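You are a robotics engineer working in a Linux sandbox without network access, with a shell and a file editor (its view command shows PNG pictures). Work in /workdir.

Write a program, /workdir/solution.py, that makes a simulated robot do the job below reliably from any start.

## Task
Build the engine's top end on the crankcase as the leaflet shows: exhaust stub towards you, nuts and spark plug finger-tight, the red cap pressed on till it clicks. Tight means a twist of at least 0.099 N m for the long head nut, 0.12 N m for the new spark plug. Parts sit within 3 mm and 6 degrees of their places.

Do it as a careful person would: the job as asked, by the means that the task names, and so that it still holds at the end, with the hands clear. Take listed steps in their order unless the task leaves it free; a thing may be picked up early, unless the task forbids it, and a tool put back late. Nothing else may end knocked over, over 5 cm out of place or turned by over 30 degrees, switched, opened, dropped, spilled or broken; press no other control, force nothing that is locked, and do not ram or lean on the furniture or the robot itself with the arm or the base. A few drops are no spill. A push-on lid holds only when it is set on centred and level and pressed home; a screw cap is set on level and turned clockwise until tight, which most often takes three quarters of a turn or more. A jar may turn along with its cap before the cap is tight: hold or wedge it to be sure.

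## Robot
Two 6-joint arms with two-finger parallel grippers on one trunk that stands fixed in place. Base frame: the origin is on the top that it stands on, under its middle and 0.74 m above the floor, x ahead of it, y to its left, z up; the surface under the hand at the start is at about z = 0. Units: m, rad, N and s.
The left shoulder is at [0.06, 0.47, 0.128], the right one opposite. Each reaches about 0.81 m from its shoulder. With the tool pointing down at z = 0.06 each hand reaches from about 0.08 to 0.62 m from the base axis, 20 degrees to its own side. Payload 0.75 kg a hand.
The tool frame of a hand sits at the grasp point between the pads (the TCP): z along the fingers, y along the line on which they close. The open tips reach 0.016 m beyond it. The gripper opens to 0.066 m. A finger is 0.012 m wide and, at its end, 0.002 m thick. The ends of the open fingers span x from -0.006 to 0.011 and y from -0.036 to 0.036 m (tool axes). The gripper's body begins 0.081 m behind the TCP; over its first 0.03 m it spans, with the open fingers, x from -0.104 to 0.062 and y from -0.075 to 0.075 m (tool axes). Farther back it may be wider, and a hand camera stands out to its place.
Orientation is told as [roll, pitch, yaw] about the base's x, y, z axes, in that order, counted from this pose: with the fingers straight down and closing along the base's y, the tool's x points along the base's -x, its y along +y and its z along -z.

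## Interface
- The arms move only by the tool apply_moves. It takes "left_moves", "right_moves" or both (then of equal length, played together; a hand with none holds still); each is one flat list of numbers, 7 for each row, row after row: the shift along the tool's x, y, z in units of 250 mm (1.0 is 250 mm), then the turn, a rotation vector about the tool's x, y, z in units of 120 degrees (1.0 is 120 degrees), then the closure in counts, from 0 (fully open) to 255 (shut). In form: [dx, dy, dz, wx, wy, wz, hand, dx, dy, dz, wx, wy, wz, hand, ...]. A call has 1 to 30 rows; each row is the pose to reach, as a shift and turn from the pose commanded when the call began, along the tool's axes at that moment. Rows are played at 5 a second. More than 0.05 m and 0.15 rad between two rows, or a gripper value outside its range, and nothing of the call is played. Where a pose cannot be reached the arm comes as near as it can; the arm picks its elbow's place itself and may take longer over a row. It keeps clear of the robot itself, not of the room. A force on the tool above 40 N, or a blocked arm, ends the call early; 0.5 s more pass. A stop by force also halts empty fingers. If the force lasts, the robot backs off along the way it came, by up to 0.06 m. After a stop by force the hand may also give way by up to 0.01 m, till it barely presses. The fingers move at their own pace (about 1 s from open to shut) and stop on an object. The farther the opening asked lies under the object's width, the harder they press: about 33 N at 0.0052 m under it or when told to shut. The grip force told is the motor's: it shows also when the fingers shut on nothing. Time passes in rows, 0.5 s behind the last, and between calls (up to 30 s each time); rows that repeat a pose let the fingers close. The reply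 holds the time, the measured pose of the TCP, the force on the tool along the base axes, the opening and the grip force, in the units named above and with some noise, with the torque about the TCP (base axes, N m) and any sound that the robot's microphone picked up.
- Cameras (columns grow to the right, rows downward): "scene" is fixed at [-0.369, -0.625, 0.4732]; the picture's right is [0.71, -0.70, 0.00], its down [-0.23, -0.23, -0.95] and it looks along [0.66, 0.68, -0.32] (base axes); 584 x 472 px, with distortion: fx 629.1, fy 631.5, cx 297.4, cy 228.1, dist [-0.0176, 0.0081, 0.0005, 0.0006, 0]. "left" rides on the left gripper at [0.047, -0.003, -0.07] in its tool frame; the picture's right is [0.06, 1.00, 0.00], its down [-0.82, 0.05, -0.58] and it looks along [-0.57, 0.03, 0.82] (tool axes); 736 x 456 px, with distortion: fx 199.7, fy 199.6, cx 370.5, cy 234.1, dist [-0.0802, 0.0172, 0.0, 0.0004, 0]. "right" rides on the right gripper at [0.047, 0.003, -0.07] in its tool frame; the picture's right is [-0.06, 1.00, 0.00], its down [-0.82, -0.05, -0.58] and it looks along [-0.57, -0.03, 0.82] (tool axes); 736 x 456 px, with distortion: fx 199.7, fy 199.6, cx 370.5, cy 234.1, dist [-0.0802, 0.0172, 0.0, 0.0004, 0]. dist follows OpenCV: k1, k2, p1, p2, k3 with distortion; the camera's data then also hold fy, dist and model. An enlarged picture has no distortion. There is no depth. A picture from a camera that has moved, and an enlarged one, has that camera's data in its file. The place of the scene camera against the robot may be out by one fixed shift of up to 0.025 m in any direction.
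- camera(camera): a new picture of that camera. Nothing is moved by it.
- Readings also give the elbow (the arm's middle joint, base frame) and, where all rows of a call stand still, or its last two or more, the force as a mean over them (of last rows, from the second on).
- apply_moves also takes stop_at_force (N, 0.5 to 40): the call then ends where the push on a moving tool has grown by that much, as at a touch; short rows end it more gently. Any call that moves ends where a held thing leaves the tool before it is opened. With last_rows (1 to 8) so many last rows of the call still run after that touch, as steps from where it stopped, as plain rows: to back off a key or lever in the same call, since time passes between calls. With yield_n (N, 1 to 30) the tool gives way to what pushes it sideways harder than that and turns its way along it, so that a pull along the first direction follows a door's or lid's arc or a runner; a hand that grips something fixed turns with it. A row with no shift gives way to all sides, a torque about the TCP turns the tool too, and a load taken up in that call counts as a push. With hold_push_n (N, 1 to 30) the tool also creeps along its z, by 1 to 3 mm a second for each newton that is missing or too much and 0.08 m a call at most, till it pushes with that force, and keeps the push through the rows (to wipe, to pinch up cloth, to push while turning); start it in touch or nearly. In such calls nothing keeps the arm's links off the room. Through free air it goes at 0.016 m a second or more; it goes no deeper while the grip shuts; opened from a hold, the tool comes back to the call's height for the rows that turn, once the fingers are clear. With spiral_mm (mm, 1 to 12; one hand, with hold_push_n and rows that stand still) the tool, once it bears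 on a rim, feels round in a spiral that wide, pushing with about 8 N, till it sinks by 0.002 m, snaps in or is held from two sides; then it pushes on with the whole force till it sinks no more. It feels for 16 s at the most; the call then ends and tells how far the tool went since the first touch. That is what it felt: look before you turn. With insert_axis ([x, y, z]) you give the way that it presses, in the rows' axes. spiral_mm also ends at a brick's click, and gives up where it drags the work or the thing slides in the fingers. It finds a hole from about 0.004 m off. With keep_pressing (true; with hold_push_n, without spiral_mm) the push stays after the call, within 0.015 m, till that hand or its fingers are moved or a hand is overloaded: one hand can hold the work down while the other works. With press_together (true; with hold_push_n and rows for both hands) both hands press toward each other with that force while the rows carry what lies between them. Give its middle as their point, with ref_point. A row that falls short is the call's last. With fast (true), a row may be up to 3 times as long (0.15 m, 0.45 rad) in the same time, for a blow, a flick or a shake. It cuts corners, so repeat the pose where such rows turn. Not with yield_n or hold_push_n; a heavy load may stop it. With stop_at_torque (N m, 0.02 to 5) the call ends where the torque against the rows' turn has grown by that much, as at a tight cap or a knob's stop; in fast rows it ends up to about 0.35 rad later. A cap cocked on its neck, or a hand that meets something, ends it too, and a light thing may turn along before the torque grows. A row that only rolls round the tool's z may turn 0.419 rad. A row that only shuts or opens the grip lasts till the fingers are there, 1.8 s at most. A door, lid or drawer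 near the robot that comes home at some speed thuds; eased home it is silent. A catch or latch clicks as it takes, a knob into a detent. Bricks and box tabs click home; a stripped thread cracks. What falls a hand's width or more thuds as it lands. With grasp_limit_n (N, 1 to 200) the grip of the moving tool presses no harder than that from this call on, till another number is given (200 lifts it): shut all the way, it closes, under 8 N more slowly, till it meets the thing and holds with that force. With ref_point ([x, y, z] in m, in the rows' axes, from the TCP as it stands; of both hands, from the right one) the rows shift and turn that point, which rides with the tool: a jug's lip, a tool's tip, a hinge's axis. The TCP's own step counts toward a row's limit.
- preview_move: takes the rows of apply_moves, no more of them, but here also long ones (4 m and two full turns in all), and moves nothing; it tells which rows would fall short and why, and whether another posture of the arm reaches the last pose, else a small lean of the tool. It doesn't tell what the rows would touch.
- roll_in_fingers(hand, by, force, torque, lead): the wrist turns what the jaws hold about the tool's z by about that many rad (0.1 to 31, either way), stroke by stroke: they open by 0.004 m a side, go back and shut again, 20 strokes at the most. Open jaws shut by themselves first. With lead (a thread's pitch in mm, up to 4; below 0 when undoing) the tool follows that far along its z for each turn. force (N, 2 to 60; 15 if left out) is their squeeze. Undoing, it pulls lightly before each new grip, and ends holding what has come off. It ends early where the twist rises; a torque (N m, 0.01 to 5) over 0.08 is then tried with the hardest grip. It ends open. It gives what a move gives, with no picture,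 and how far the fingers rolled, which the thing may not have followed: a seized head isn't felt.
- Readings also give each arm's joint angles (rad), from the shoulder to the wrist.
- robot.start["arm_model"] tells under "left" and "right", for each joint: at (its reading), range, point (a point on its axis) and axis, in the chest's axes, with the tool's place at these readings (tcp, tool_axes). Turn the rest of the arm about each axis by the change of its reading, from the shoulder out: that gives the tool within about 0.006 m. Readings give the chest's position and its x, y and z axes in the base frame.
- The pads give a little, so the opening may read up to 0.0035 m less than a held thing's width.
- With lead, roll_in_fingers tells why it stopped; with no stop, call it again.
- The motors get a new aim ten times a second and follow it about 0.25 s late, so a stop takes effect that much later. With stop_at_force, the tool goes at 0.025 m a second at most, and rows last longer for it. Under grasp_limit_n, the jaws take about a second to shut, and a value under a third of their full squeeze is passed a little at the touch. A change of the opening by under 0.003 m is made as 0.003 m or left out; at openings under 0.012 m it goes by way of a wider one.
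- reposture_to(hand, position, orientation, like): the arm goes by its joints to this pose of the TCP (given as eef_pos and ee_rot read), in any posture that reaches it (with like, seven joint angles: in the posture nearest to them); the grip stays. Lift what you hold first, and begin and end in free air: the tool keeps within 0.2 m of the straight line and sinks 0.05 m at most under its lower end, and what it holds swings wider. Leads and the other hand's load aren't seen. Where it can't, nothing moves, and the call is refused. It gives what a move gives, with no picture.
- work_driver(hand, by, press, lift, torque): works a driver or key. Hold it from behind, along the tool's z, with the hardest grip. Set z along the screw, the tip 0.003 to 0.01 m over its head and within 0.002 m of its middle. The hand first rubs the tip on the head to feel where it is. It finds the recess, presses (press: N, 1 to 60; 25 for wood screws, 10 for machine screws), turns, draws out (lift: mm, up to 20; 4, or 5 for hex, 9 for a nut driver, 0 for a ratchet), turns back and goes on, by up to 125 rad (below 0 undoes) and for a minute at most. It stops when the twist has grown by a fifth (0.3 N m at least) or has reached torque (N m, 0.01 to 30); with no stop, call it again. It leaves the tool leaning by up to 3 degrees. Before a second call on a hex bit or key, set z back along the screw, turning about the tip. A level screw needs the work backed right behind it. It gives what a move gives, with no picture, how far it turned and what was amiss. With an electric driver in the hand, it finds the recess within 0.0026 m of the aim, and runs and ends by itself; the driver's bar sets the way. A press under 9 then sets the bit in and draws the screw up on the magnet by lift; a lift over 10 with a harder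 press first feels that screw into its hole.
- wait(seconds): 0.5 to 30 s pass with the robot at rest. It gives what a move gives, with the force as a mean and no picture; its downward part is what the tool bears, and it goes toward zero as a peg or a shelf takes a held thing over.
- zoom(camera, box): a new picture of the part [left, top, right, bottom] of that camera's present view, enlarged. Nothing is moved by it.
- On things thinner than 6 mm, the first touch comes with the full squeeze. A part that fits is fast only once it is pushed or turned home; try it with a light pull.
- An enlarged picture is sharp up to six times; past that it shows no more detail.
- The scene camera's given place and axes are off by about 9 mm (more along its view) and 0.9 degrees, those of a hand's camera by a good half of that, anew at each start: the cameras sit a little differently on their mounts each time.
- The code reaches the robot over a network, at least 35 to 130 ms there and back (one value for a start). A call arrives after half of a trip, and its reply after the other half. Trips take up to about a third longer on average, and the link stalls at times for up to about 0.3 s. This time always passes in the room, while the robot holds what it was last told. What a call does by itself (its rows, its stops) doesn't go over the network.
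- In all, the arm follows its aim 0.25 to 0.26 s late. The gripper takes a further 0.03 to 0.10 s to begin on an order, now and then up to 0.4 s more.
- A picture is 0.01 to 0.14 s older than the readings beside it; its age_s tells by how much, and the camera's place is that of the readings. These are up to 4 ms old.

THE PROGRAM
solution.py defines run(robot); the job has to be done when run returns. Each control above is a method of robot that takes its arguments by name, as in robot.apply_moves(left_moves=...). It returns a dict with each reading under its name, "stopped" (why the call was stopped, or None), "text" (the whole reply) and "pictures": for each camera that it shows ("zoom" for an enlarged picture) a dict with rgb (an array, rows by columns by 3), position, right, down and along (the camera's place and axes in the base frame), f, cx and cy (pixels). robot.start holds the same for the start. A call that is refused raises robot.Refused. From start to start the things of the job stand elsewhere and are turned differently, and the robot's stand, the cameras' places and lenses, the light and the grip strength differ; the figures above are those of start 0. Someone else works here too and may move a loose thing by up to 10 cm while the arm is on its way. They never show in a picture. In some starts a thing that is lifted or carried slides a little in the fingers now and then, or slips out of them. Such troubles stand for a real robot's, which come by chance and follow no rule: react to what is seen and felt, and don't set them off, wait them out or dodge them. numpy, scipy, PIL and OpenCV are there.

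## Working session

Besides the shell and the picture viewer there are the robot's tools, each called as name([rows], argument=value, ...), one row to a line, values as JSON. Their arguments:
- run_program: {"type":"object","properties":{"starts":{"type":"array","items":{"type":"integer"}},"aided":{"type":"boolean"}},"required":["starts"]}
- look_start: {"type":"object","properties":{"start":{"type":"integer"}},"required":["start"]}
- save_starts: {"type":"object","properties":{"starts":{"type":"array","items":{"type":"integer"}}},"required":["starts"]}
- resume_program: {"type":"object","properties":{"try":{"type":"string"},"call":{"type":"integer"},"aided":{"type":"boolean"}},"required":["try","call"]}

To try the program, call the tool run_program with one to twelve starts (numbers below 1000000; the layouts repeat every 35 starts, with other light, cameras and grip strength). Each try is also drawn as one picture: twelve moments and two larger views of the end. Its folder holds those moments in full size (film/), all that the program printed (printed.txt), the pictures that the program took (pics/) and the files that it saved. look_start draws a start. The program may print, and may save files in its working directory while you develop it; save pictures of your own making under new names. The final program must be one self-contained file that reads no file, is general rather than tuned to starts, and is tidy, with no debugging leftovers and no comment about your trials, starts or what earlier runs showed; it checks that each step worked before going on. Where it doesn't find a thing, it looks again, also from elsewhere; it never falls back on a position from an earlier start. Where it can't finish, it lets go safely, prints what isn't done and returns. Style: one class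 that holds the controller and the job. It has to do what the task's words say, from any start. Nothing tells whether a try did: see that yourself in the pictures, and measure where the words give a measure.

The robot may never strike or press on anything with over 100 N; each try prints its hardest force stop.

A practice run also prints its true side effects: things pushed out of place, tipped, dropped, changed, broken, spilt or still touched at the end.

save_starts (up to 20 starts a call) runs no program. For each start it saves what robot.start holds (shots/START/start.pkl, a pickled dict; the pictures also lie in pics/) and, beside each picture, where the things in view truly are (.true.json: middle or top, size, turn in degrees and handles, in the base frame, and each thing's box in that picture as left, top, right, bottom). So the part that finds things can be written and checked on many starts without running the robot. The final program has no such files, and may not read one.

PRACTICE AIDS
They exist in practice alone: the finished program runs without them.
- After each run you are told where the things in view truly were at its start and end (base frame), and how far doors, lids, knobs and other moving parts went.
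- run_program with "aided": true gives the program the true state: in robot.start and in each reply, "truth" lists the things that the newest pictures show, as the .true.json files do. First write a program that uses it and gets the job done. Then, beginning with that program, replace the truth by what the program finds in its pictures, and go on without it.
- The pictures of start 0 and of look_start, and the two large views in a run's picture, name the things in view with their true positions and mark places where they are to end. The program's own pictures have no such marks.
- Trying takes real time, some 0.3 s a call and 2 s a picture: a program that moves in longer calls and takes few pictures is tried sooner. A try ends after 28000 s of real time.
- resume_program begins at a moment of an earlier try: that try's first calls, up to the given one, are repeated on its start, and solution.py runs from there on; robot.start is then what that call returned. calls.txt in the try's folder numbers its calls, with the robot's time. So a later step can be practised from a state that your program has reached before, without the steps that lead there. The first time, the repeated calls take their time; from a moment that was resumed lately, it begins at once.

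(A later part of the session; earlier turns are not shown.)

```bash
cd /workdir && cat src/i_job.py
```

```text
    # ---- getting the parts onto the engine ----

    def lookout(self, hand, pose):
        """Joint readings in the free air near a pose from which the engine shows best past the hand and its load."""
        arm, top, options = self.arms[hand], self.top_end(), []
        for aside in [np.zeros(2), *circle(0.04)[::3], *circle(0.07)[::3]]:
            path = self.shaft(hand, shifted(pose, [*aside, 0]), self.opening(hand), arm.grip, strict=False)
            if path:
                view = self.view(hand, path[-1])
                tool = self.true_tool(hand, path[-1])
                view.fingers = fingers_of(tool, arm.width)
                shown = len(self.visible_edges(top, view, [thing(arm.held.kind, tool @ arm.grip.pose)], 4 * MM)[0])
                options.append((min(shown / 200, 1) - 4 * np.linalg.norm(aside) + 2 * min(path[-1][2] - EASY_ELBOW, 0), path[-1]))
        if not options:
            raise Trouble(f"the {hand} arm does not get over the engine")
        return max(options, key=lambda option: option[0])[1]

    def line_up(self, hand, goal, entry):
        """Brings the held part just over where it meets the engine; tells the tool's pose for each height of the part."""
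        arm = self.arms[hand]

        def tool_for(height):
            pose = engine @ frame([*goal[:2, 3], height], goal[:3, :3]) @ inverse(arm.grip.pose)
            return self.within_reach(hand, pose, arm.grip.pose[:3, 3])

        engine = self.engine.pose
        self.attempt(hand, tool_for(entry))
        self.travel(hand, self.lookout(hand, tool_for(entry + 3 * MM)))
        self.look_in_hand(hand)
        engine = self.sight_engine(hand, engine)
        self.descend(hand, tool_for(entry + 5 * MM))
        self.settle(hand, tool_for(entry + 3.5 * MM), arm.grip.pose[:3, 3], sideways=1 * MM, upwards=1.5 * MM, tries=3)
        self.look_in_hand(hand)
        if arm.held.kind not in LARGE:
            engine = nudged(engine, step_between(engine, self.sight_engine(hand, engine)) / 2)
        return tool_for

    def lower(self, hand, pose):
        """Lowers the held part by a short way in one step of the joints; tells how far from the pose it stays."""
        foot = self.arms[hand].grip.pose[:3, 3]
        self.step_joints(hand, self.correction(hand, pose, foot, np.array([0.5, 0.5, 1, 12, 12, 12]) * MM)[1], False)
        self.check_hold(hand)
        miss = carry(self.tool(hand), foot) - carry(pose, foot)
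        self.note("lowered", (miss * 1e3).round(1), self.reading[hand + "_ft_force"])
        return miss

    def is_past(self, hand, pose):
        """Whether a small part truly is lower than the tool would have it at a pose, and has not just given way in the fingers."""
        arm = self.arms[hand]
        if arm.held.kind not in ("dowel", "washer", "nut"):
            return True
        height = carry(pose, arm.grip.pose[:3, 3])[2]
        self.look_in_hand(hand)
        return arm.held.support > 0.28 and arm.held.pose[2, 3] < height

    def thread_on(self, hand, tool_for, entry):
        """Gets the held part past a height at which it meets the engine, trying round about where it bears on something."""
        arm = self.arms[hand]
        enough = FITTINGS[arm.held.kind].enough
        for k in range(9):
            aside = np.array([np.cos(2.4 * k), np.sin(2.4 * k), 0]) * 0.9 * MM * np.sqrt(k)
            if k or self.in_hand(hand).pose[2, 3] > entry + 0.01:
                self.glide(hand, shifted(tool_for(entry + 7 * MM), aside))
            if k in (1, 3, 6):
                self.look_in_hand(hand)
            if self.settle(hand, shifted(tool_for(entry + 2.7 * MM), aside), arm.grip.pose[:3, 3]) < 5:
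                for depth in enough + np.array([3, 7]) * MM:
                    miss = self.lower(hand, shifted(tool_for(entry - depth), aside))
                    if (miss[2] < min(depth - enough, 5.5 * MM) and np.linalg.norm(miss[:2]) < 5 * MM
                            and self.is_past(hand, tool_for(entry - 2 * MM))):
                        return
        raise Trouble(f"the {arm.held.kind} does not go on")

    def put_on(self, step):
        """Fetches a step's part and leaves it on the engine; tells the hand, which is still round it."""
        fitting, height = FITTINGS[step.kind], step.seat[2] + step.clear
        goals = turned_about(self.engine.pose @ frame([*step.seat[:2], height]), fitting.alike)
        hand, goal = self.fetch(step.kind, goals, fitting.tilts, fitting.entries[0] + 3 * MM - height)
        arm = self.arms[hand]
        if step.kind == "plug":
            goal = goal @ frame(axes=about_z(self.joints_for(hand, goal @ inverse(arm.grip.pose))[5] + STROKE - 0.2))
        goal = inverse(self.engine.pose) @ goal
        tool_for = self.line_up(hand, goal, fitting.entries[0])
        for entry in fitting.entries:
            self.thread_on(hand, tool_for, entry)
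        self.heard = ""
        if step.kind == "plug":
            self.twist(hand, self.tool(hand), STROKE)
        elif not step.clear:
            for force in (6, 14, 20, 26, 32) if step.kind == "cap" else (4,):
                if not self.has_clicked():
                    self.press(hand, tool_for(height), arm.grip.pose[:3, 3], force)
        elif self.in_hand(hand).pose[2, 3] > height + 3 * MM:
            self.follow(hand, self.line_to(hand, tool_for(height)))
        self.check_hold(hand)
        step.part = self.let_go(hand)
        step.part.fixed = True
        if step.kind in TORQUES:
            step.part.pose = levelled(step.part.pose)
        else:
            step.part.pose = self.engine.pose @ frame(step.seat, goal[:3, :3])
        return hand

    # ---- pressing parts home ----

    def has_clicked(self):
        return "snap" in self.heard or "click" in self.heard

    def rings_stud(self, washer, picture, engine):
        """Whether a washer's brass, or the glare on it, shows all round its stud."""
        ring = carry(washer.pose, COLOUR_RINGS["washer"] * MM)
        for blocker in [thing("studs", engine), *picture.fingers]:
            ring = ring[~hidden_by(blocker, picture.pose[:3, 3], ring, 1.5 * MM)]
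        if len(ring) < 12:
            return False
        colours = sample(picture.rgb, project(picture, ring)[None])[0]
        warmth = (self.tint(colours) - self.arms[picture.hand].bench_tint) @ [1, -1]
        self.note("brass", np.mean((warmth > 0.24) | (colours.min(1) > 170)).round(2), warmth.max().round(2))
        return np.mean((warmth > 0.24) | (colours.min(1) > 170)) > 0.8 and self.has_own_colour(washer, [picture])

    def height_over_seat(self, hand, part, engine):
        """How far a part is seen above its seat, given where this arm sees the engine; None where it does not show."""
        seat = engine @ inverse(self.engine.pose) @ part.pose
        seen = thing(part.kind, shifted(seat, 1 * MM * UP))
        self.forget(part)
        if part.kind == "washer":
            picture = self.look_at(hand, seen, freedom([0.7, 0.7, 3], [3, 3, 0]), 4 * MM, (0, -5, -10))
            found = seen.support > 0.4 and self.rings_stud(seen, picture, engine)
        else:
            self.look_at(hand, seen, freedom([0.7, 0.7, 3], [1, 1, 6 if part.kind in TORQUES else 0.3]), 4 * MM, (0, -5))
            found = seen.support > (0.35 if part.kind in RODS else 0.25)
        self.things.append(part)
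        self.note("over seat", part.kind, found, round((middle_of(seen) - carry(seat, part.shape.middle))[2] * 1e3, 1))
        return (middle_of(seen) - carry(seat, part.shape.middle))[2] if found else None

    def check_seat(self, hand, step):
        """How far a step's part stands above its seat; the step is undone where two looks do not show it there."""
        for look in range(2):
            if look or hand is None:
                hand = self.hover_over(middle_of(step.part)[:2] - [0.05, 0])
            height = self.height_over_seat(hand, step.part, self.sight_engine(hand, self.engine.pose))
            if height is not None:
                return height
        self.forget(step.part)
        self.fallen, step.part = step.part, None
        raise Trouble(f"the {step.kind} is not in its place on the engine")

    def pressing_pose(self, part):
        """The arm and the pose with which the fingertips best bear on a part, the point that bears, and the way down to it."""
        opening, top = PRESSINGS[part.kind][0] * MM, part.shape.edges[:, 2].max()
        options = []
        for tilt in (-38,) if part.pose[2, 3] < PISTON_TOP * MM and part.kind == "dowel" else (0, -15, 15, -28, -38, -50):
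            tip = np.array([3.5 - 4 * np.sign(tilt), 0, 16]) * MM
            for azimuth in BEARINGS[::6 if part.kind == "barrel" else 1]:
                pose = part.pose @ frame(top * UP, about_z(azimuth) @ about_y(np.radians(tilt)) @ POINT_DOWN) @ frame(-tip)
                options += [(self.strain(hand, shifted(pose, -MM * UP), opening + 5 * MM, [part], 0.012) + abs(tilt) / 30, hand, pose, tip)
                            for hand in SIDE]
        for cost, hand, pose, tip in sorted(options, key=lambda option: option[0]):
            path = cost < np.inf and self.shaft(hand, shifted(pose, 10 * MM * UP), opening + 10 * MM, skip=[part])
            if path:
                self.note("press home", part.kind, hand, round(cost, 1), round(pose[2, 2], 2))
                return hand, pose, tip, path[::-1]
        raise Trouble(f"no arm gets at the {part.kind} to press it home")

    def press_home(self, part):
        """Presses a part home with the fingertips, again and again, till it is felt and seen or heard to be there."""
        opening, forces = PRESSINGS[part.kind][0] * MM, PRESSINGS[part.kind][1]
        hand, pose, tip, path = self.pressing_pose(part)
        self.attempt(hand, pose)
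        self.set_opening(hand, opening + 10 * MM)
        self.travel(hand, path[0])
        engine = self.sight_engine(hand, self.engine.pose)
        pose = engine @ inverse(self.engine.pose) @ pose
        self.glide(hand, shifted(pose, 12 * MM * UP))
        for count, force in enumerate(forces, 1):
            self.settle(hand, shifted(pose, 10 * MM * UP), tip)
            self.set_opening(hand, opening)
            short = self.press(hand, pose, tip, force)
            self.relax(hand)
            self.set_opening(hand, opening + 10 * MM)
            self.glide(hand, shifted(pose, 12 * MM * UP))
            height = self.height_over_seat(hand, part, engine)
            felt, seen = abs(short) < 2.2 * MM, height is not None and height < 1.8 * MM
            if self.has_clicked() if part.kind == "cap" else (felt and seen or count == len(forces) and (felt or seen)):
                return self.rise(hand)
        raise Trouble(f"the {part.kind} does not go home")

    # ---- screwing ----

    def twist(self, hand, pose, roll):
        """Turns the wrist to a roll while bearing down lightly at a pose; tells whether a rising torque stopped it."""
        aim = self.aim_for(hand, self.joints_for(hand, shifted(pose, -1.5 * MM * UP)), 0)
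        aim[5] = roll
        stopped = self.play(hand, self.rows_along(hand, [aim]), stop_at_torque=0.1)
        self.note("twist", round(roll - self.told_joints(hand)[5], 2), round(self.opening(hand) * 1e3, 1),
                  (step_between(pose, self.tool(hand))[:3] * 1e3).round(1), self.reading[hand + "_wrist_torque"][2], self.told_joints(hand)[[2, 4]].round(2))
        return bool(stopped) or abs(self.reading[hand + "_wrist_torque"][2]) > 0.15

    def see_hexagon(self, hand, part):
        """Sees between the open fingers how high a nut or plug stands on its thread and how it is turned."""
        picture = self.close_up(hand, carry(part.pose, part.shape.points), 6 * MM)
        rivals = [thing(part.kind, shifted(pose, rise * MM * UP)) for rise in (0, -2.5, 2.5) for pose in turned_about(part.pose, 24)[:4]]
        for k, rival in enumerate(rivals):
            rival.support = self.fit(rival, [picture], freedom([1, 1, 1.5], [0, 0, 6]), 3 * MM, self.near(part, picture)) - 0.02 * (k > 0)
        best = max(rivals, key=lambda rival: rival.support)
        self.note("hexagon", round(best.support, 2), rivals.index(best) if best is rivals[0] else "*", (carry(inverse(self.engine.pose), best.pose[:3, 3]) * 1e3).round(1),
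                  round(step_between(part.pose, best.pose)[5], 2))
        self.show(picture, [best])
        if best.support > 0.3:
            part.pose = best.pose
        return best.support > 0.3

    def take_hold(self, hand, step, ahead, roll):
        """Closes the fingers on two flats of a part on its thread, with the wrist at a roll or just past it; tells the pose."""
        part = step.part
        station, depth, _ = HEXAGONS[part.kind]
        height = max(part.pose[2, 3] - 1 * MM * (1 + 2 * (part.kind == "nut")), self.engine.pose[2, 3] + step.seat[2] + 2 * MM * (part.kind == "nut"))
        level = frame([*part.pose[:2, 3], height + (station + depth) * MM], part.pose[:3, :3])
        poses = [pose @ frame(axes=POINT_DOWN) @ frame([-ahead, 0, 0]) for pose in turned_about(level, 6)]
        pose = min(poses, key=lambda pose: (self.joints_for(hand, pose)[5] - roll) % (2 * np.pi))
        pose = self.within_reach(hand, pose, [0, 0, depth * MM])
        self.anchor(hand, self.aim_for(hand, self.joints_for(hand, pose), 0))
        self.settle(hand, pose, [0, 0, depth * MM], sideways=0.6 * MM, tries=5)
        self.set_opening(hand, 0)
        return pose

    def open_round(self, hand, part):
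        self.relax(hand)
        self.set_opening(hand, (HEXAGONS[part.kind][2] + 10) * MM)

    def stroke(self, hand, step, way=1):
        """Turns a part on its thread as far as the wrist goes; tells whether it came up against something."""
        pose = self.take_hold(hand, step, 0.0, -STROKE - 0.1 if way > 0 else STROKE - 1)
        grip = inverse(self.tool(hand)) @ step.part.pose
        stopped = self.twist(hand, pose, way * STROKE)
        step.part.pose = frame(step.part.pose[:3, 3] - way * 0.8 * MM * UP * (not stopped), levelled(self.tool(hand) @ grip)[:3, :3])
        self.open_round(hand, step.part)
        return stopped

    def tighten(self, hand, step):
        """Turns a part on in small steps till the wrist feels its torque beyond the joint's own friction; tells whether it did."""
        middle = frame([3 * MM, 0, 0])
        pose = self.take_hold(hand, step, middle[0, 3], min(self.told_joints(hand)[5], 1.2) - 0.5)
        torques, tight = [], False
        for angle in np.arange(0.04, 0.8, 0.04):
            goal = pose @ middle @ frame(axes=about_z(angle)) @ inverse(middle)
            self.play(hand, [self.aim_for(hand, self.joints_for(hand, goal), 0)] * 3)
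            torques.append(self.reading[hand + "_wrist_torque"][2])
            tight = len(torques) > 2 and np.mean(torques[-3:]) > TORQUES[step.kind] + WRIST_FRICTION + 0.04 - 0.08 * angle
            if tight:
                break
        self.note("tighten", tight, torques, round(self.opening(hand) * 1e3, 1), self.heard)
        self.open_round(hand, step.part)
        return tight

    def screw_down(self, hand, step):
        """Turns a nut or plug that sits on its thread down to its seat and tight."""
        part = step.part
        if hand is None:
            option = self.plan(part, [part.pose], FITTINGS[part.kind].tilts)
            if option is None:
                raise Trouble(f"no arm gets at the {part.kind} to turn it")
            hand = option.hand
            self.set_opening(hand, option.grasp.opening)
            self.descend(hand, shifted(part.pose @ option.grasp.pose, 2 * MM * UP))
        resisting, unseen = False, 0
        for count in range(18):
            unseen = 0 if self.see_hexagon(hand, part) else unseen + 1
            if unseen == 2:
                self.rise(hand)
                self.check_seat(hand, step)
                raise Trouble(f"the {part.kind} does not show between the fingers")
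            if resisting or count > 10:
                if self.tighten(hand, step):
                    self.see_hexagon(hand, part)
                    if part.pose[2, 3] - self.engine.pose[2, 3] - step.seat[2] < 3.2 * MM:
                        return self.rise(hand)
                    self.stroke(hand, step, -1)
                self.see_hexagon(hand, part)
            resisting = self.stroke(hand, step)
        raise Trouble(f"the {part.kind} does not get tight")

    # ---- the job ----

    def make_fast(self, hand, step):
        """Sees to it that a part on the engine is home; the hand is the one still round it, or None."""
        if step.kind in TORQUES:
            return self.screw_down(hand, step)
        if hand is not None:
            self.rise(hand)
        if step.kind == "dowel" and hand is not None:
            return self.press_home(step.part)
        height = self.check_seat(hand, step)
        if step.kind == "head gasket" and height > 2.5 * MM:
            step.part.pose, step.part.fixed, step.part = shifted(step.part.pose, height * UP), False, None
            raise Trouble("the head gasket hangs on a dowel")
        if not self.has_clicked() if step.kind == "cap" else step.kind in PRESSINGS and height > 1.8 * MM:
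            self.press_home(step.part)

    def follow_up_slip(self, step):
        """Sees whether a part that slipped has come to lie in its place; otherwise everything is looked over anew."""
        part, self.slipped = self.slipped, None
        seats = turned_about(self.engine.pose @ frame(step.seat), FITTINGS[step.kind].alike)
        seat = min(seats, key=lambda seat: np.linalg.norm(step_between(seat, part.pose)[3:]))
        if part.kind == step.kind and np.linalg.norm((part.pose - seat)[:2, 3]) < 0.012:
            step.part = thing(step.kind, shifted(seat, 5 * MM * UP * (step.kind in TORQUES)), fixed=True)
            self.things.append(step.part)
        else:
            self.fallen = part
            self.take_stock()

    def recover(self):
        """Gets both hands empty and into free air."""
        for hand, arm in self.arms.items():
            self.relax(hand)
            if not self.holds(hand):
                if arm.held is not None:
                    self.slipped = self.in_hand(hand)
                arm.held = arm.grip = None
                if arm.closure == 255:
                    self.set_opening(hand, self.opening(hand) + 10 * MM)
            self.rise(hand)
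        for hand, arm in self.arms.items():
            if arm.held is not None:
                self.put_back(hand)

    def persist(self, action, *arguments):
        """Tries an action up to eight times, clearing the hands between tries."""
        self.failed = []
        for attempt in range(8):
            try:
                self.trying = []
                if attempt:
                    self.recover()
                return action(*arguments)
            except (Trouble, self.robot.Refused) as trouble:
                self.note("TROUBLE", trouble)
                self.failed += self.trying
                if attempt == 7:
                    raise

    def get_ready(self):
        """Calibrates the arms and finds everything."""
        survey = self.survey()
        self.calibrate(survey)
        self.find_fixtures(survey)
        for hand in SIDE:
            self.relax(hand)
        close = self.inspect_bench()
        self.adjust_errors(survey + close, *self.match_patches(survey + close, 5), 0.0016)
        self.find_fixtures(survey + close)
        self.take_stock(close)

    def do_step(self, step):
        if self.slipped is not None:
            self.follow_up_slip(step)
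        if step.kind == "barrel" and step.part is None and self.fallen is None:
            self.clear_corners()
        self.make_fast(self.put_on(step) if step.part is None else None, step)

    def withdraw(self):
        self.recover()
        for hand in SIDE:
            self.park(hand)

    def build(self):
        """Does the leaflet's steps in their order, and ends with the hands clear."""
        steps = [Record(kind=kind, seat=np.array(seat) * MM, clear=clear * MM, part=None) for kind, seat, clear in STEPS]
        try:
            self.persist(self.get_ready)
            while steps:
                self.note("==== STEP", len(STEPS) - len(steps), steps[0].kind)
                self.persist(self.do_step, steps[0])
                steps.pop(0)
        except (Trouble, self.robot.Refused) as trouble:
            print(f"Stopped: {trouble}. Not done: {', '.join(step.kind for step in steps)}.")
        try:
            self.persist(self.withdraw)
        except (Trouble, self.robot.Refused) as trouble:
            print(f"The hands could not be drawn back: {trouble}.")


def run(robot):
    EngineBuilder(robot).build()
```

```bash
cd /workdir && cat src/h_hand.py; cat src/a_head.py
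```

```text
    # ---- choosing grasps ----

    @staticmethod
    def grasp_at(place, azimuth, tilt, depth, width, cost=0.0, ahead=3, spin=0.0):
        """The tool's pose in a thing's frame that has the place between the pads, so many millimetres beyond the TCP."""
        pose = frame(np.array(place) * MM, about_z(azimuth) @ about_y(np.radians(tilt)) @ POINT_DOWN @ about_z(spin))
        return Record(pose=pose @ frame([-ahead * MM, 0, -depth * MM]), width=width * MM, opening=(width + 11) * MM, cost=cost)

    def grasps_for(self, item, tilts):
        quarters = np.arange(4) * np.pi / 2
        if item.kind in ("base gasket", "head gasket", "barrel"):
            radius, height, depths, width = (30, 62, [8], 21.5) if item.kind == "barrel" else (29.5, 1, [13, 15.5], 17)
            return [self.grasp_at([radius * np.cos(a), radius * np.sin(a), height], a + b, tilt, depth, width, abs(tilt) / 30 + depth - depths[0])
                    for a in quarters for b in quarters[1::2] for tilt in tilts for depth in depths]
        if item.kind == "head":
            return [self.grasp_at([0, 0, 25], a, tilt, 10, 31, abs(tilt) / 30) for a in quarters[::2] for tilt in tilts]
        station, depth, width = RODS[item.kind]
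        if is_upright(item) and item.kind in HEXAGONS:
            station, depth, width = HEXAGONS[item.kind]
            return [self.grasp_at([0, 0, station], a, tilt, depth, width, abs(tilt) / 30, 0) for a in BEARINGS[::4] for tilt in tilts]
        if is_askew(item):
            top = np.arctan2(item.pose[2, 1], item.pose[2, 0])
            return [self.grasp_at([0, 0, station], top + np.pi * (tilt < 0), tilt, depth + less, width, abs(tilt) / 30 + less + abs(aside), 3 + aside)
                    for tilt in SLANTS for less in (0, 1) for aside in (0, -2, 2)]
        if is_upright(item):
            return [self.grasp_at([0, 0, station], a, tilt, depth + less, width, abs(tilt) / 30 + 2 * less)
                    for a in BEARINGS for tilt in tilts for less in (0, 1.6)[:1 + (item.kind == "washer")]]
        top = np.arctan2(item.pose[2, 1], item.pose[2, 0])
        holds = [(station, width + 2 * (item.kind == "nut"), 0)] + [(55, 11, 2), (18, 20.5, 1)] * (item.kind == "plug" and 90 in tilts)
        grasps = [self.grasp_at([0, 0, station], top + roll + np.pi * (tilt < 0), tilt, depth + less, width, cost + 4 * abs(roll) + less / 3)
                  for station, width, cost in holds for roll in (0, -0.25, 0.25) for less in (0, 2) for tilt in tilts if abs(tilt) > 30]
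        if 90 in tilts and item.kind != "plug":
            length = 2 * item.shape.middle[2] / MM
            grasps += [self.grasp_at([0, 0, length / 2], top + roll, 90, depth + less, length, 1 + abs(roll) + less / 3, spin=spin)
                       for roll in (0, -0.25, 0.25, -0.5, 0.5, -0.75, 0.75) for less in (0, 2) for spin in quarters[1::2]]
        return grasps

    def strain(self, hand, pose, opening, skip, rise=0.0):
        """How awkward a pose is for an arm that has to come down to it upright; infinite where it cannot."""
        q = self.reach(hand, pose) if pose[2, 2] < -0.5 else None
        above = None if q is None else self.reach_leaning(hand, shifted(pose, rise * UP), 0.04)
        if above is None:
            return np.inf
        gaps = self.gaps(hand, q, opening, skip=skip)
        if gaps.min() < -BRUSH:
            return np.inf
        ends = np.minimum(above - JOINT_LOW, JOINT_HIGH - above)
        failures = sum(other == hand and np.abs(q - joints).max() < 0.3 for other, joints in self.failed)
        tightness = np.exp(-gaps / (4 * MM)).sum() * 3 + (gaps.min() < 0.3 * MM) * (8 - 4 * gaps.min() / MM)
        return tightness + np.exp(-ends / [0.1, 0.1, 0.2, 0.3, 0.08, 0.2]) @ [2, 2, 6, 2, 2, 2] + 4 * failures

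    def handiness(self, item, tilts):
        """The least strain with which an arm gets hold of a thing."""
        options = [(grasp.cost + self.strain(hand, item.pose @ grasp.pose, grasp.opening, [item]), hand, grasp)
                   for hand in SIDE for grasp in self.grasps_for(item, tilts)]
        return next((cost for cost, hand, grasp in sorted(options, key=lambda option: option[0])
                     if cost < np.inf and self.shaft(hand, item.pose @ grasp.pose, grasp.opening, skip=[item])), np.inf)

    def attempt(self, hand, pose):
        """Notes the posture that is tried next, so that another is chosen where it fails."""
        self.trying = [(hand, self.joints_for(hand, pose))]

    def plan(self, item, goals, tilts, rise=0.0):
        """The best arm, grasp and goal for carrying a thing to one of the goals in one go, or None."""
        known, options, poses = {}, [], [item.pose]
        if item.kind in ("dowel", "nut") and not is_upright(item):
            poses.append(item.pose @ frame(item.shape.middle * 2, about_y(np.pi)))

        def strain(hand, pose, opening, rise):
            key = (hand, rise, (pose.round(4) + 0.0).tobytes())
            if key not in known:
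                known[key] = self.strain(hand, pose, opening, [item], rise)
            return known[key]

        for hand in SIDE:
            for pose in poses:
                for grasp in self.grasps_for(thing(item.kind, pose), tilts):
                    cost = grasp.cost + strain(hand, pose @ grasp.pose, grasp.opening, 0.0)
                    if cost < np.inf:
                        options.append(Record(cost=cost, hand=hand, grasp=grasp, start=pose, goal=None))
        best = None
        for option in sorted(options, key=lambda option: option.cost):
            if best is not None and option.cost > best.cost - 0.5:
                break
            costs = [strain(option.hand, goal @ option.grasp.pose, option.grasp.opening, rise) for goal in goals]
            option.cost, option.goal = option.cost + min(costs), goals[np.argmin(costs)]
            if option.cost < (np.inf if best is None else best.cost) and all(
                    self.shaft(option.hand, pose @ option.grasp.pose, option.grasp.opening, skip=[item]) for pose in (option.start, option.goal)):
                best = option
        if best:
            self.note("plan", item.kind, best.hand, round(best.cost, 2), len(known),
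                      self.reach(best.hand, best.start @ best.grasp.pose).round(2), self.reach(best.hand, best.goal @ best.grasp.pose).round(2))
        return best

    # ---- looking from the hand ----

    def show(self, picture, items):
        pass

    def near(self, item, picture):
        """The other things that may hide a part of this one in a picture."""
        eye, middle = picture.pose[:3, 3], middle_of(item)
        others = []
        loads = [self.in_hand(hand) for hand, arm in self.arms.items() if arm.held is not None and arm.held is not item]
        for other in self.things + loads:
            share = np.clip((middle_of(other) - eye) @ (middle - eye) / np.sum((middle - eye) ** 2), 0, 1)
            if other is not item and np.linalg.norm(eye + share * (middle - eye) - middle_of(other)) < other.shape.radius + item.shape.radius:
                others.append(other)
        return others

    def look_at(self, hand, item, play, reach, drops=(0,), doubt=0.008):
        """Fits a thing to a close-up from where the hand is, trying it lower by each drop; tells the picture if it shows there."""
        picture = self.close_up(hand, carry(item.pose, item.shape.points), reach + 1 * MM)
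        before, others, fits = item.pose, self.near(item, picture), []
        for drop in drops:
            item.pose = shifted(before, -drop * MM * UP)
            fits.append((self.fit(item, [picture], play, reach, others) - doubt * abs(drop), item.pose))
        item.support, item.pose = max(fits, key=lambda fit: fit[0])
        self.note("look", item.kind, [round(fit[0], 2) for fit in fits], (step_between(before @ frame(item.shape.middle), item.pose @ frame(item.shape.middle)) * 1e3).round(1))
        self.show(picture, [item])
        if item.support < 0.2:
            item.pose = before
            return None
        return picture

    def in_hand(self, hand):
        """The held thing, put where the hand has it."""
        arm = self.arms[hand]
        arm.held.pose = self.tool(hand) @ arm.grip.pose
        return arm.held

    def holds(self, hand):
        return self.arms[hand].held is not None and self.opening(hand) > 0.55 * self.arms[hand].width

    def check_hold(self, hand):
        if self.arms[hand].held is not None and not self.holds(hand):
            raise Trouble(f"the {self.arms[hand].held.kind} slipped out of the fingers")

    def look_in_hand(self, hand):
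        """Checks that the thing is still held, and sees how."""
        arm = self.arms[hand]
        self.check_hold(hand)
        item = self.in_hand(hand)
        axes = self.tool(hand)[:3, :3]
        if item.kind in RODS:
            level = unit(np.cross(UP, axes[:, 1]))
            play = freedom([0.35, 0.7, 1.5], [1.5, 4, 1.5], np.c_[level, axes[:, 1], np.cross(level, axes[:, 1])])
            self.look_at(hand, item, play, 3 * MM, (0, -3, 3, 6), 0.03)
        else:
            self.look_at(hand, item, freedom([1.5, 0.7, 1], [1.5, 4, 1.5], axes), 3 * MM, (0, -3, 3, 6))
        arm.grip.pose = inverse(self.tool(hand)) @ item.pose

    def top_end(self):
        """The studs and the parts on them as one thing, with the edges that can be relied on."""
        solids, edges = [], []
        for item in [thing("studs", self.engine.pose)] + [item for item in self.things if item.fixed and item.kind in FITTINGS]:
            pose = inverse(self.engine.pose) @ item.pose
            if carry(pose, item.shape.points)[:, 2].max() > 0.135:
                solids += [carry(pose, solid) / MM for solid in item.shape.solids]
                if item.kind in ("studs", "head"):
                    own = item.shape.edges
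                    edges.append(np.c_[carry(pose, own[:, :3]) / MM, own[:, 3:6] @ pose[:3, :3].T, own[:, 6] / MM])
        return thing("studs", self.engine.pose, shape(solids, edges))

    def sight_engine(self, hand, guess):
        """Where the engine stands as this arm sees it from where it is."""
        top = self.top_end()
        top.pose = guess
        picture = self.close_up(hand, carry(top.pose, top.shape.edges[:, :3]), 4 * MM)
        load = [self.in_hand(hand)] if self.arms[hand].held is not None else []
        support = self.fit(top, [picture], freedom([2, 2, 1], [0.2, 0.2, 0.7]), 4 * MM, load)
        self.note("studs", round(support, 2), (step_between(guess @ frame([0, 0, .17]), top.pose @ frame([0, 0, .17])) * 1e3).round(1))
        self.show(picture, [top])
        return top.pose if support > 0.2 else guess

    # ---- taking up and setting down ----

    def pick(self, item, option):
        hand, grasp, arm = option.hand, option.grasp, self.arms[option.hand]
        item.pose = option.start
        way = item.pose[:3, 2] if item.kind in LARGE else UP

        def just_clear():
            pose = item.pose @ grasp.pose
            return shifted(pose, way * (((carry(item.pose, item.shape.points) - carry(pose, [0, 0, 16 * MM])) @ way).max() + 6 * MM))

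        self.attempt(hand, item.pose @ grasp.pose)
        self.set_opening(hand, grasp.opening)
        self.travel(hand, self.free_air_over(hand, just_clear())[-1])
        if not self.look_at(hand, item, self.play_of(item, 3), 7 * MM):
            raise Trouble(f"the {item.kind} is no longer where it was")
        self.glide(hand, just_clear())
        if not self.look_at(hand, item, self.play_of(item, 1.5), 4 * MM):
            raise Trouble(f"the {item.kind} is no longer where it was")
        self.settle(hand, just_clear(), sideways=1.2 * MM, upwards=2.5 * MM, tilt=0.02, tries=3)
        self.glide(hand, shifted(item.pose @ grasp.pose, 1 * MM * way))
        self.settle(hand, item.pose @ grasp.pose, [0, 0, 10 * MM], sideways=0.7 * MM, upwards=0.7 * MM)
        if (item.pose @ grasp.pose @ [0, 0, 16 * MM, 1])[2] > carry(item.pose, item.shape.points)[:, 2].max() - 2.6 * MM:
            self.press(hand, shifted(item.pose @ grasp.pose, -2 * MM * UP), [0, 0, 16 * MM], 3)
        self.look_at(hand, item, self.play_of(item, 1), 2 * MM)
        grip = inverse(self.tool(hand)) @ item.pose
        self.set_opening(hand, 0)
        self.note("closed", self.opening(hand), (step_between(inverse(grasp.pose), grip) * 1e3).round(1))
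        if not 0.68 * grasp.width < self.opening(hand) < grasp.width + 3 * MM:
            self.set_opening(hand, grasp.opening)
            raise Trouble(f"the fingers missed the {item.kind}")
        across = grip[:3, :3] @ grasp.pose[:3, 1]
        grip = frame(axes=turn(np.cross(across, [0, 1, 0]) * [1, 0, 1])) @ grip
        grip[1, 3] -= (grip @ grasp.pose)[1, 3]
        self.forget(item)
        for other in self.things:
            other.fixed |= other.kind == "holder" and np.linalg.norm(middle_of(other) - middle_of(item)) < 0.02
        arm.held, arm.grip, arm.width = item, thing(item.kind, grip), grasp.width
        arm.origin = None if is_askew(item) or item.kind == "washer" else item.pose
        if self.fallen is not None and self.fallen.kind == item.kind:
            self.fallen = None
        self.rise(hand)

    def let_go(self, hand):
        arm = self.arms[hand]
        self.relax(hand)
        item = self.in_hand(hand)
        self.set_opening(hand, arm.width + 9 * MM)
        self.things.append(item)
        arm.held = arm.grip = None
        return item

    def set_down(self, hand, goal):
        arm = self.arms[hand]
        self.attempt(hand, goal @ inverse(arm.grip.pose))
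        self.travel(hand, self.free_air_over(hand, goal @ inverse(arm.grip.pose))[-1])
        self.look_in_hand(hand)
        pose, foot = goal @ inverse(arm.grip.pose), arm.grip.pose[:3, 3]
        self.glide(hand, shifted(pose, 6 * MM * UP))
        self.settle(hand, shifted(pose, 4 * MM * UP), foot, sideways=3 * MM, upwards=1.5 * MM, tries=3)
        self.press(hand, shifted(pose, (self.tool(hand) - pose)[:3, 3] * [1, 1, 0]), foot, 1.5)
        item = self.let_go(hand)
        item.pose, item.merit = frame([*item.pose[:2, 3], goal[2, 3]], goal[:3, :3]), 2.0
        self.rise(hand)

    def put_back(self, hand):
        """Sets a held thing down where it was taken from or, if it would not rest well there, level on a free spot."""
        arm = self.arms[hand]
        goals = [arm.origin] if arm.origin is not None else [frame([*spot, 0], about_z(yaw))
                                                             for spot in self.free_spots(arm.held) for yaw in BEARINGS[::2]]
        self.set_down(hand, min(goals, key=lambda goal: self.strain(hand, shifted(goal, 8 * MM * UP) @ inverse(arm.grip.pose), arm.width, [])))

    def free_spots(self, item):
        """Places on the bench with room for a thing, the roomy ones between the arms first."""
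        spots = np.array([(x, y, 0.005) for x in np.arange(0.08, 0.45, 0.02) for y in np.arange(-0.3, 0.36, 0.02)])
        room = np.min([distance_to(other, spots) for other in self.things if other is not item], 0) - item.shape.radius
        merit = np.where(room > min(0.018, room.max() - 0.012), 3 * np.minimum(room, 0.06) - 0.5 * np.abs(spots[:, 1]), -np.inf)
        chosen = []
        while len(chosen) < 12 and merit.max() > -np.inf:
            chosen.append(spots[merit.argmax(), :2])
            merit[np.linalg.norm(spots[:, :2] - chosen[-1], axis=1) < 0.06] = -np.inf
        return chosen

    def relay(self, item, goals, tilts, rise):
        """The best way to set a thing down where an arm can take it on to the goals: upright, or else lying where it can be stood up."""
        options, drop = [], 6 * MM * (item.kind == "washer" and is_askew(item))
        for spot in self.free_spots(item):
            first = self.plan(item, turned_about(frame([*spot, drop], goals[0][:3, :3]), 24 if item.kind in RODS else len(goals)), SLANTS)
            self.forget(item)
            second = first and self.plan(thing(item.kind, first.goal), goals, tilts, rise)
            self.things.append(item)
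            if second:
                first.cost += second.cost
                options.append(first)
            if len(options) >= 3 and min(option.cost for option in options) < 3 + len(options):
                break
        return min(options, key=lambda option: option.cost, default=None)

    def shift(self, item):
        """The best way to move a small thing, upright or lying as it is, to where it is easy to take, or None."""
        lying, options = not is_upright(item), []
        roll = lying * np.arctan2(item.pose[2, 1], -item.pose[2, 0])
        for spot in self.free_spots(item):
            if np.linalg.norm(spot - self.engine.pose[:2, 3]) > 0.19 and sum(map(bool, options)) < 3:
                self.forget(item)
                laid = [self.resting(item.kind, spot, yaw, lying, roll) for yaw in BEARINGS[::2]]
                goals = [other.pose for other in laid if not lying or self.handiness(other, (-45, 45)) < 4.5]
                self.things.append(item)
                options.append(goals and self.plan(item, goals, SLANTS_LYING if lying else SLANTS))
        return min(filter(None, options), key=lambda option: option.cost, default=None)

    @staticmethod
    def cheaper(option, detour, surcharge):
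        """The cheaper of two ways to take a thing, either of which may be None."""
        if detour is not None:
            detour.cost += surcharge
        return min(filter(None, [option, detour]), key=lambda way: way.cost, default=None)

    def fetch(self, kind, goals, tilts, rise):
        """Takes up a thing of a kind so that it can be brought to one of the goals; tells the hand and the goal."""
        for attempt in range(4):
            item = self.locate(kind)
            self.doubts.append(middle_of(item))
            direct = best = self.plan(item, goals, tilts, rise)
            if best is None or best.cost > 7 + 5 * ("gasket" in kind) + 6 * attempt:
                best = self.cheaper(best, self.relay(item, goals, tilts, rise), 2)
            if kind in RODS and not is_askew(item) and (best is None or best.cost > 14 + 6 * attempt):
                best = self.cheaper(best, self.shift(item), 7)
            if best is None:
                raise Trouble(f"no arm gets at the {kind}")
            self.pick(item, best)
            self.doubts.pop()
            if best is direct:
                return direct.hand, direct.goal
            self.set_down(best.hand, best.goal)
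        raise Trouble(f"the {kind} could not be brought within reach")

    def shut_in(self, item):
        """Whether the barrel and the head, once on the engine, would make a small thing much harder to get at."""
        tilts, before = SLANTS if is_upright(item) else SLANTS_LYING, self.things
        self.things = before + [thing(kind, self.engine.pose @ frame(np.array(seat) * MM)) for kind, seat, _ in STEPS if kind in ("barrel", "head")]
        later = self.handiness(item, tilts)
        self.things = before
        self.note("  shut in?", item.kind, round(later, 1), later > 6 and round(self.handiness(item, tilts), 1))
        return later > 6 and later > self.handiness(item, tilts) + 1.5

    def clear_corners(self):
        """Moves aside the small things that the engine would shut in as it grows."""
        for item in self.things[:]:
            near = np.linalg.norm((middle_of(item) - self.engine.pose[:3, 3])[:2]) < 0.18
            if item.kind in RODS and not item.fixed and near and self.trust(item) > item.merit - 0.6 and self.shut_in(item):
                item = self.examine(item)
                option = item and self.shift(item)
                if option:
                    self.doubts.append(middle_of(item))
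                    self.pick(item, option)
                    self.set_down(option.hand, option.goal)
"""Builds the top end of a two-stroke engine on its crankcase with two arms."""
from types import SimpleNamespace as Record

import cv2
import numpy as np
import scipy.sparse.linalg
from scipy import sparse
from scipy.spatial.transform import Rotation

MM = 0.001
UP = np.array([0.0, 0.0, 1.0])
POINT_DOWN = np.diag([-1.0, 1.0, -1.0])
SIDE = {"left": 1.0, "right": -1.0}
BENCH_AREA = (-0.06, 0.68, -0.50, 0.60)
STEEL_TINT = np.array([0.21, 0.14])
OTHER = {"left": "right", "right": "left"}

# The arm: link lengths, joint ranges and the slack that friction leaves in each joint.
UPPER_ARM = np.array([0.06, 0.0, 0.3])
FOREARM = 0.3
HAND = 0.2
JOINT_LOW = np.array([-3.0, -1.75, 0.42, -2.95, 0.2, -2.97])
JOINT_HIGH = np.array([3.0, 1.18, 3.0, 2.95, 2.16, 2.97])
JOINT_BAND = np.array([[-4, -2, -15, -4.5, -7, -5], [3.5, 10, 7, 3.5, 6, 6]]) * MM
JOINT_BAND_BY_OUTREACH = np.array([[0, -0.092, 0, 0, 0, 0], [0, -0.035, 0, 0, 0, 0]])
JOINT_STIFFNESS = np.array([130, 263, 350, 68, 250, 20])
EASY_ELBOW = 0.85
STROKE = 2.8
WRIST_FRICTION = 0.08
FULL_OPENING = 0.066
TRAVEL_GAP = 0.012
TRAVEL_FLOOR = 0.07
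BRUSH = 0.002
# How far an arm may differ from its drawing: joint offsets, camera mount, sag, shift and tilt of its base.
ERROR_SPREAD = np.array([0.03] * 6 + [0.006] * 3 + [0.009] * 3 + [0.004] * 3 + [0.002] * 3 + [0.006] * 2)


class Trouble(Exception):
    """A step did not work out."""


def unit(v):
    v = np.asarray(v, float)
    return v / np.maximum(np.linalg.norm(v, axis=-1, keepdims=True), 1e-12)


def turn(vector):
    return cv2.Rodrigues(np.asarray(vector, float))[0]


def turn_of(matrix):
    return Rotation.from_matrix(matrix).as_rotvec()


def about_y(angle):
    c, s = np.cos(angle), np.sin(angle)
    return np.array([[c, 0, s], [0, 1.0, 0], [-s, 0, c]])


def about_z(angle):
    c, s = np.cos(angle), np.sin(angle)
    return np.array([[c, -s, 0], [s, c, 0], [0, 0, 1.0]])


def frame(position=(0, 0, 0), axes=None):
    pose = np.eye(4)
    pose[:3, 3] = position
    if axes is not None:
        pose[:3, :3] = axes
    return pose


def inverse(pose):
    return frame(-pose[:3, :3].T @ pose[:3, 3], pose[:3, :3].T)


def carry(pose, points):
    """Points given in the frame `pose`, told in the frame that `pose` is given in."""
    return np.asarray(points) @ pose[:3, :3].T + pose[:3, 3]


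def nudged(pose, step):
    """The pose shifted by step[:3] and turned about its own origin by step[3:], in outer axes."""
    return frame(pose[:3, 3] + step[:3], turn(step[3:]) @ pose[:3, :3])


def shifted(pose, shift):
    return frame(pose[:3, 3] + shift, pose[:3, :3])


def levelled(pose):
    return frame(pose[:3, 3], about_z(np.arctan2(pose[1, 0], pose[0, 0])))


def step_between(start, end):
    return np.r_[end[:3, 3] - start[:3, 3], turn_of(end[:3, :3] @ start[:3, :3].T)]


def freedom(shifts, turns, axes=np.eye(3)):
    """How far a pose may be off, as columns of steps: millimetres along the axes, degrees about them."""
    return np.kron(np.eye(2), axes) * np.r_[np.array(shifts) * MM, np.radians(turns)]


def shoulder_of(hand):
    return np.array([0.06, 0.47 * SIDE[hand], 0.128])


def linkage(hand, q):
    """The tool's pose, the elbow and the wrist at the joint angles q."""
    upper = about_z(q[0]) @ about_y(q[1])
    elbow = shoulder_of(hand) + upper @ UPPER_ARM
    fore = upper @ about_y(q[2])
    wrist = elbow + fore[:, 2] * FOREARM
    axes = fore @ about_z(q[3]) @ about_y(q[4]) @ about_z(q[5])
    return frame(wrist + axes[:, 2] * HAND, axes), elbow, wrist


def tool_at(hand, q):
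    return linkage(hand, q)[0]


def joints_at(hand, pose):
    """Joint angles for a tool pose, elbow up; beyond reach, the arm is stretched towards it."""
    w = pose[:3, 3] - pose[:3, 2] * HAND - shoulder_of(hand)
    upper, crook = np.linalg.norm(UPPER_ARM), np.arctan2(UPPER_ARM[0], UPPER_ARM[2])
    bend = np.arccos(np.clip((w @ w - upper ** 2 - FOREARM ** 2) / (2 * upper * FOREARM), -1, 1))
    heading = np.arctan2(w[1], w[0])
    lean = (np.arctan2(np.hypot(w[0], w[1]), w[2]) - crook
            - np.arctan2(FOREARM * np.sin(bend), upper + FOREARM * np.cos(bend)))
    rest = (about_z(heading) @ about_y(lean + bend + crook)).T @ pose[:3, :3]
    return np.array([heading, lean, bend + crook, np.arctan2(rest[1, 2], rest[0, 2]),
                     np.arccos(np.clip(rest[2, 2], -1, 1)), np.arctan2(rest[2, 1], -rest[2, 0])])


def project(picture, points):
    """Pixels at which points of the base frame show in a picture."""
    local = (points - picture.pose[:3, 3]) @ picture.pose[:3, :3]
    depth = np.maximum(local[..., 2], 1e-3)
    u, v = local[..., 0] / depth, local[..., 1] / depth
    if picture.dist is not None:
        k1, k2, p1, p2, _ = picture.dist
        r2 = np.minimum(u * u + v * v, 1e3)
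        radial = 1 + k1 * r2 + k2 * r2 * r2
        u, v = (u * radial + 2 * p1 * u * v + p2 * (r2 + 2 * u * u),
                v * radial + p1 * (r2 + 2 * v * v) + 2 * p2 * u * v)
    return np.stack([u * picture.fx + picture.cx, v * picture.fy + picture.cy], -1)


def sample(image, pixels, border=cv2.BORDER_CONSTANT):
    pixels = np.clip(pixels, -1e4, 1e4).astype(np.float32)
    return cv2.remap(image, pixels[..., 0], pixels[..., 1], cv2.INTER_LINEAR, borderMode=border)


def peak_offset(before, peak, after):
    """Where between three samples a parabola through them peaks."""
    return 0.5 * (before - after) / np.minimum(before - 2 * peak + after, -1e-9)
```

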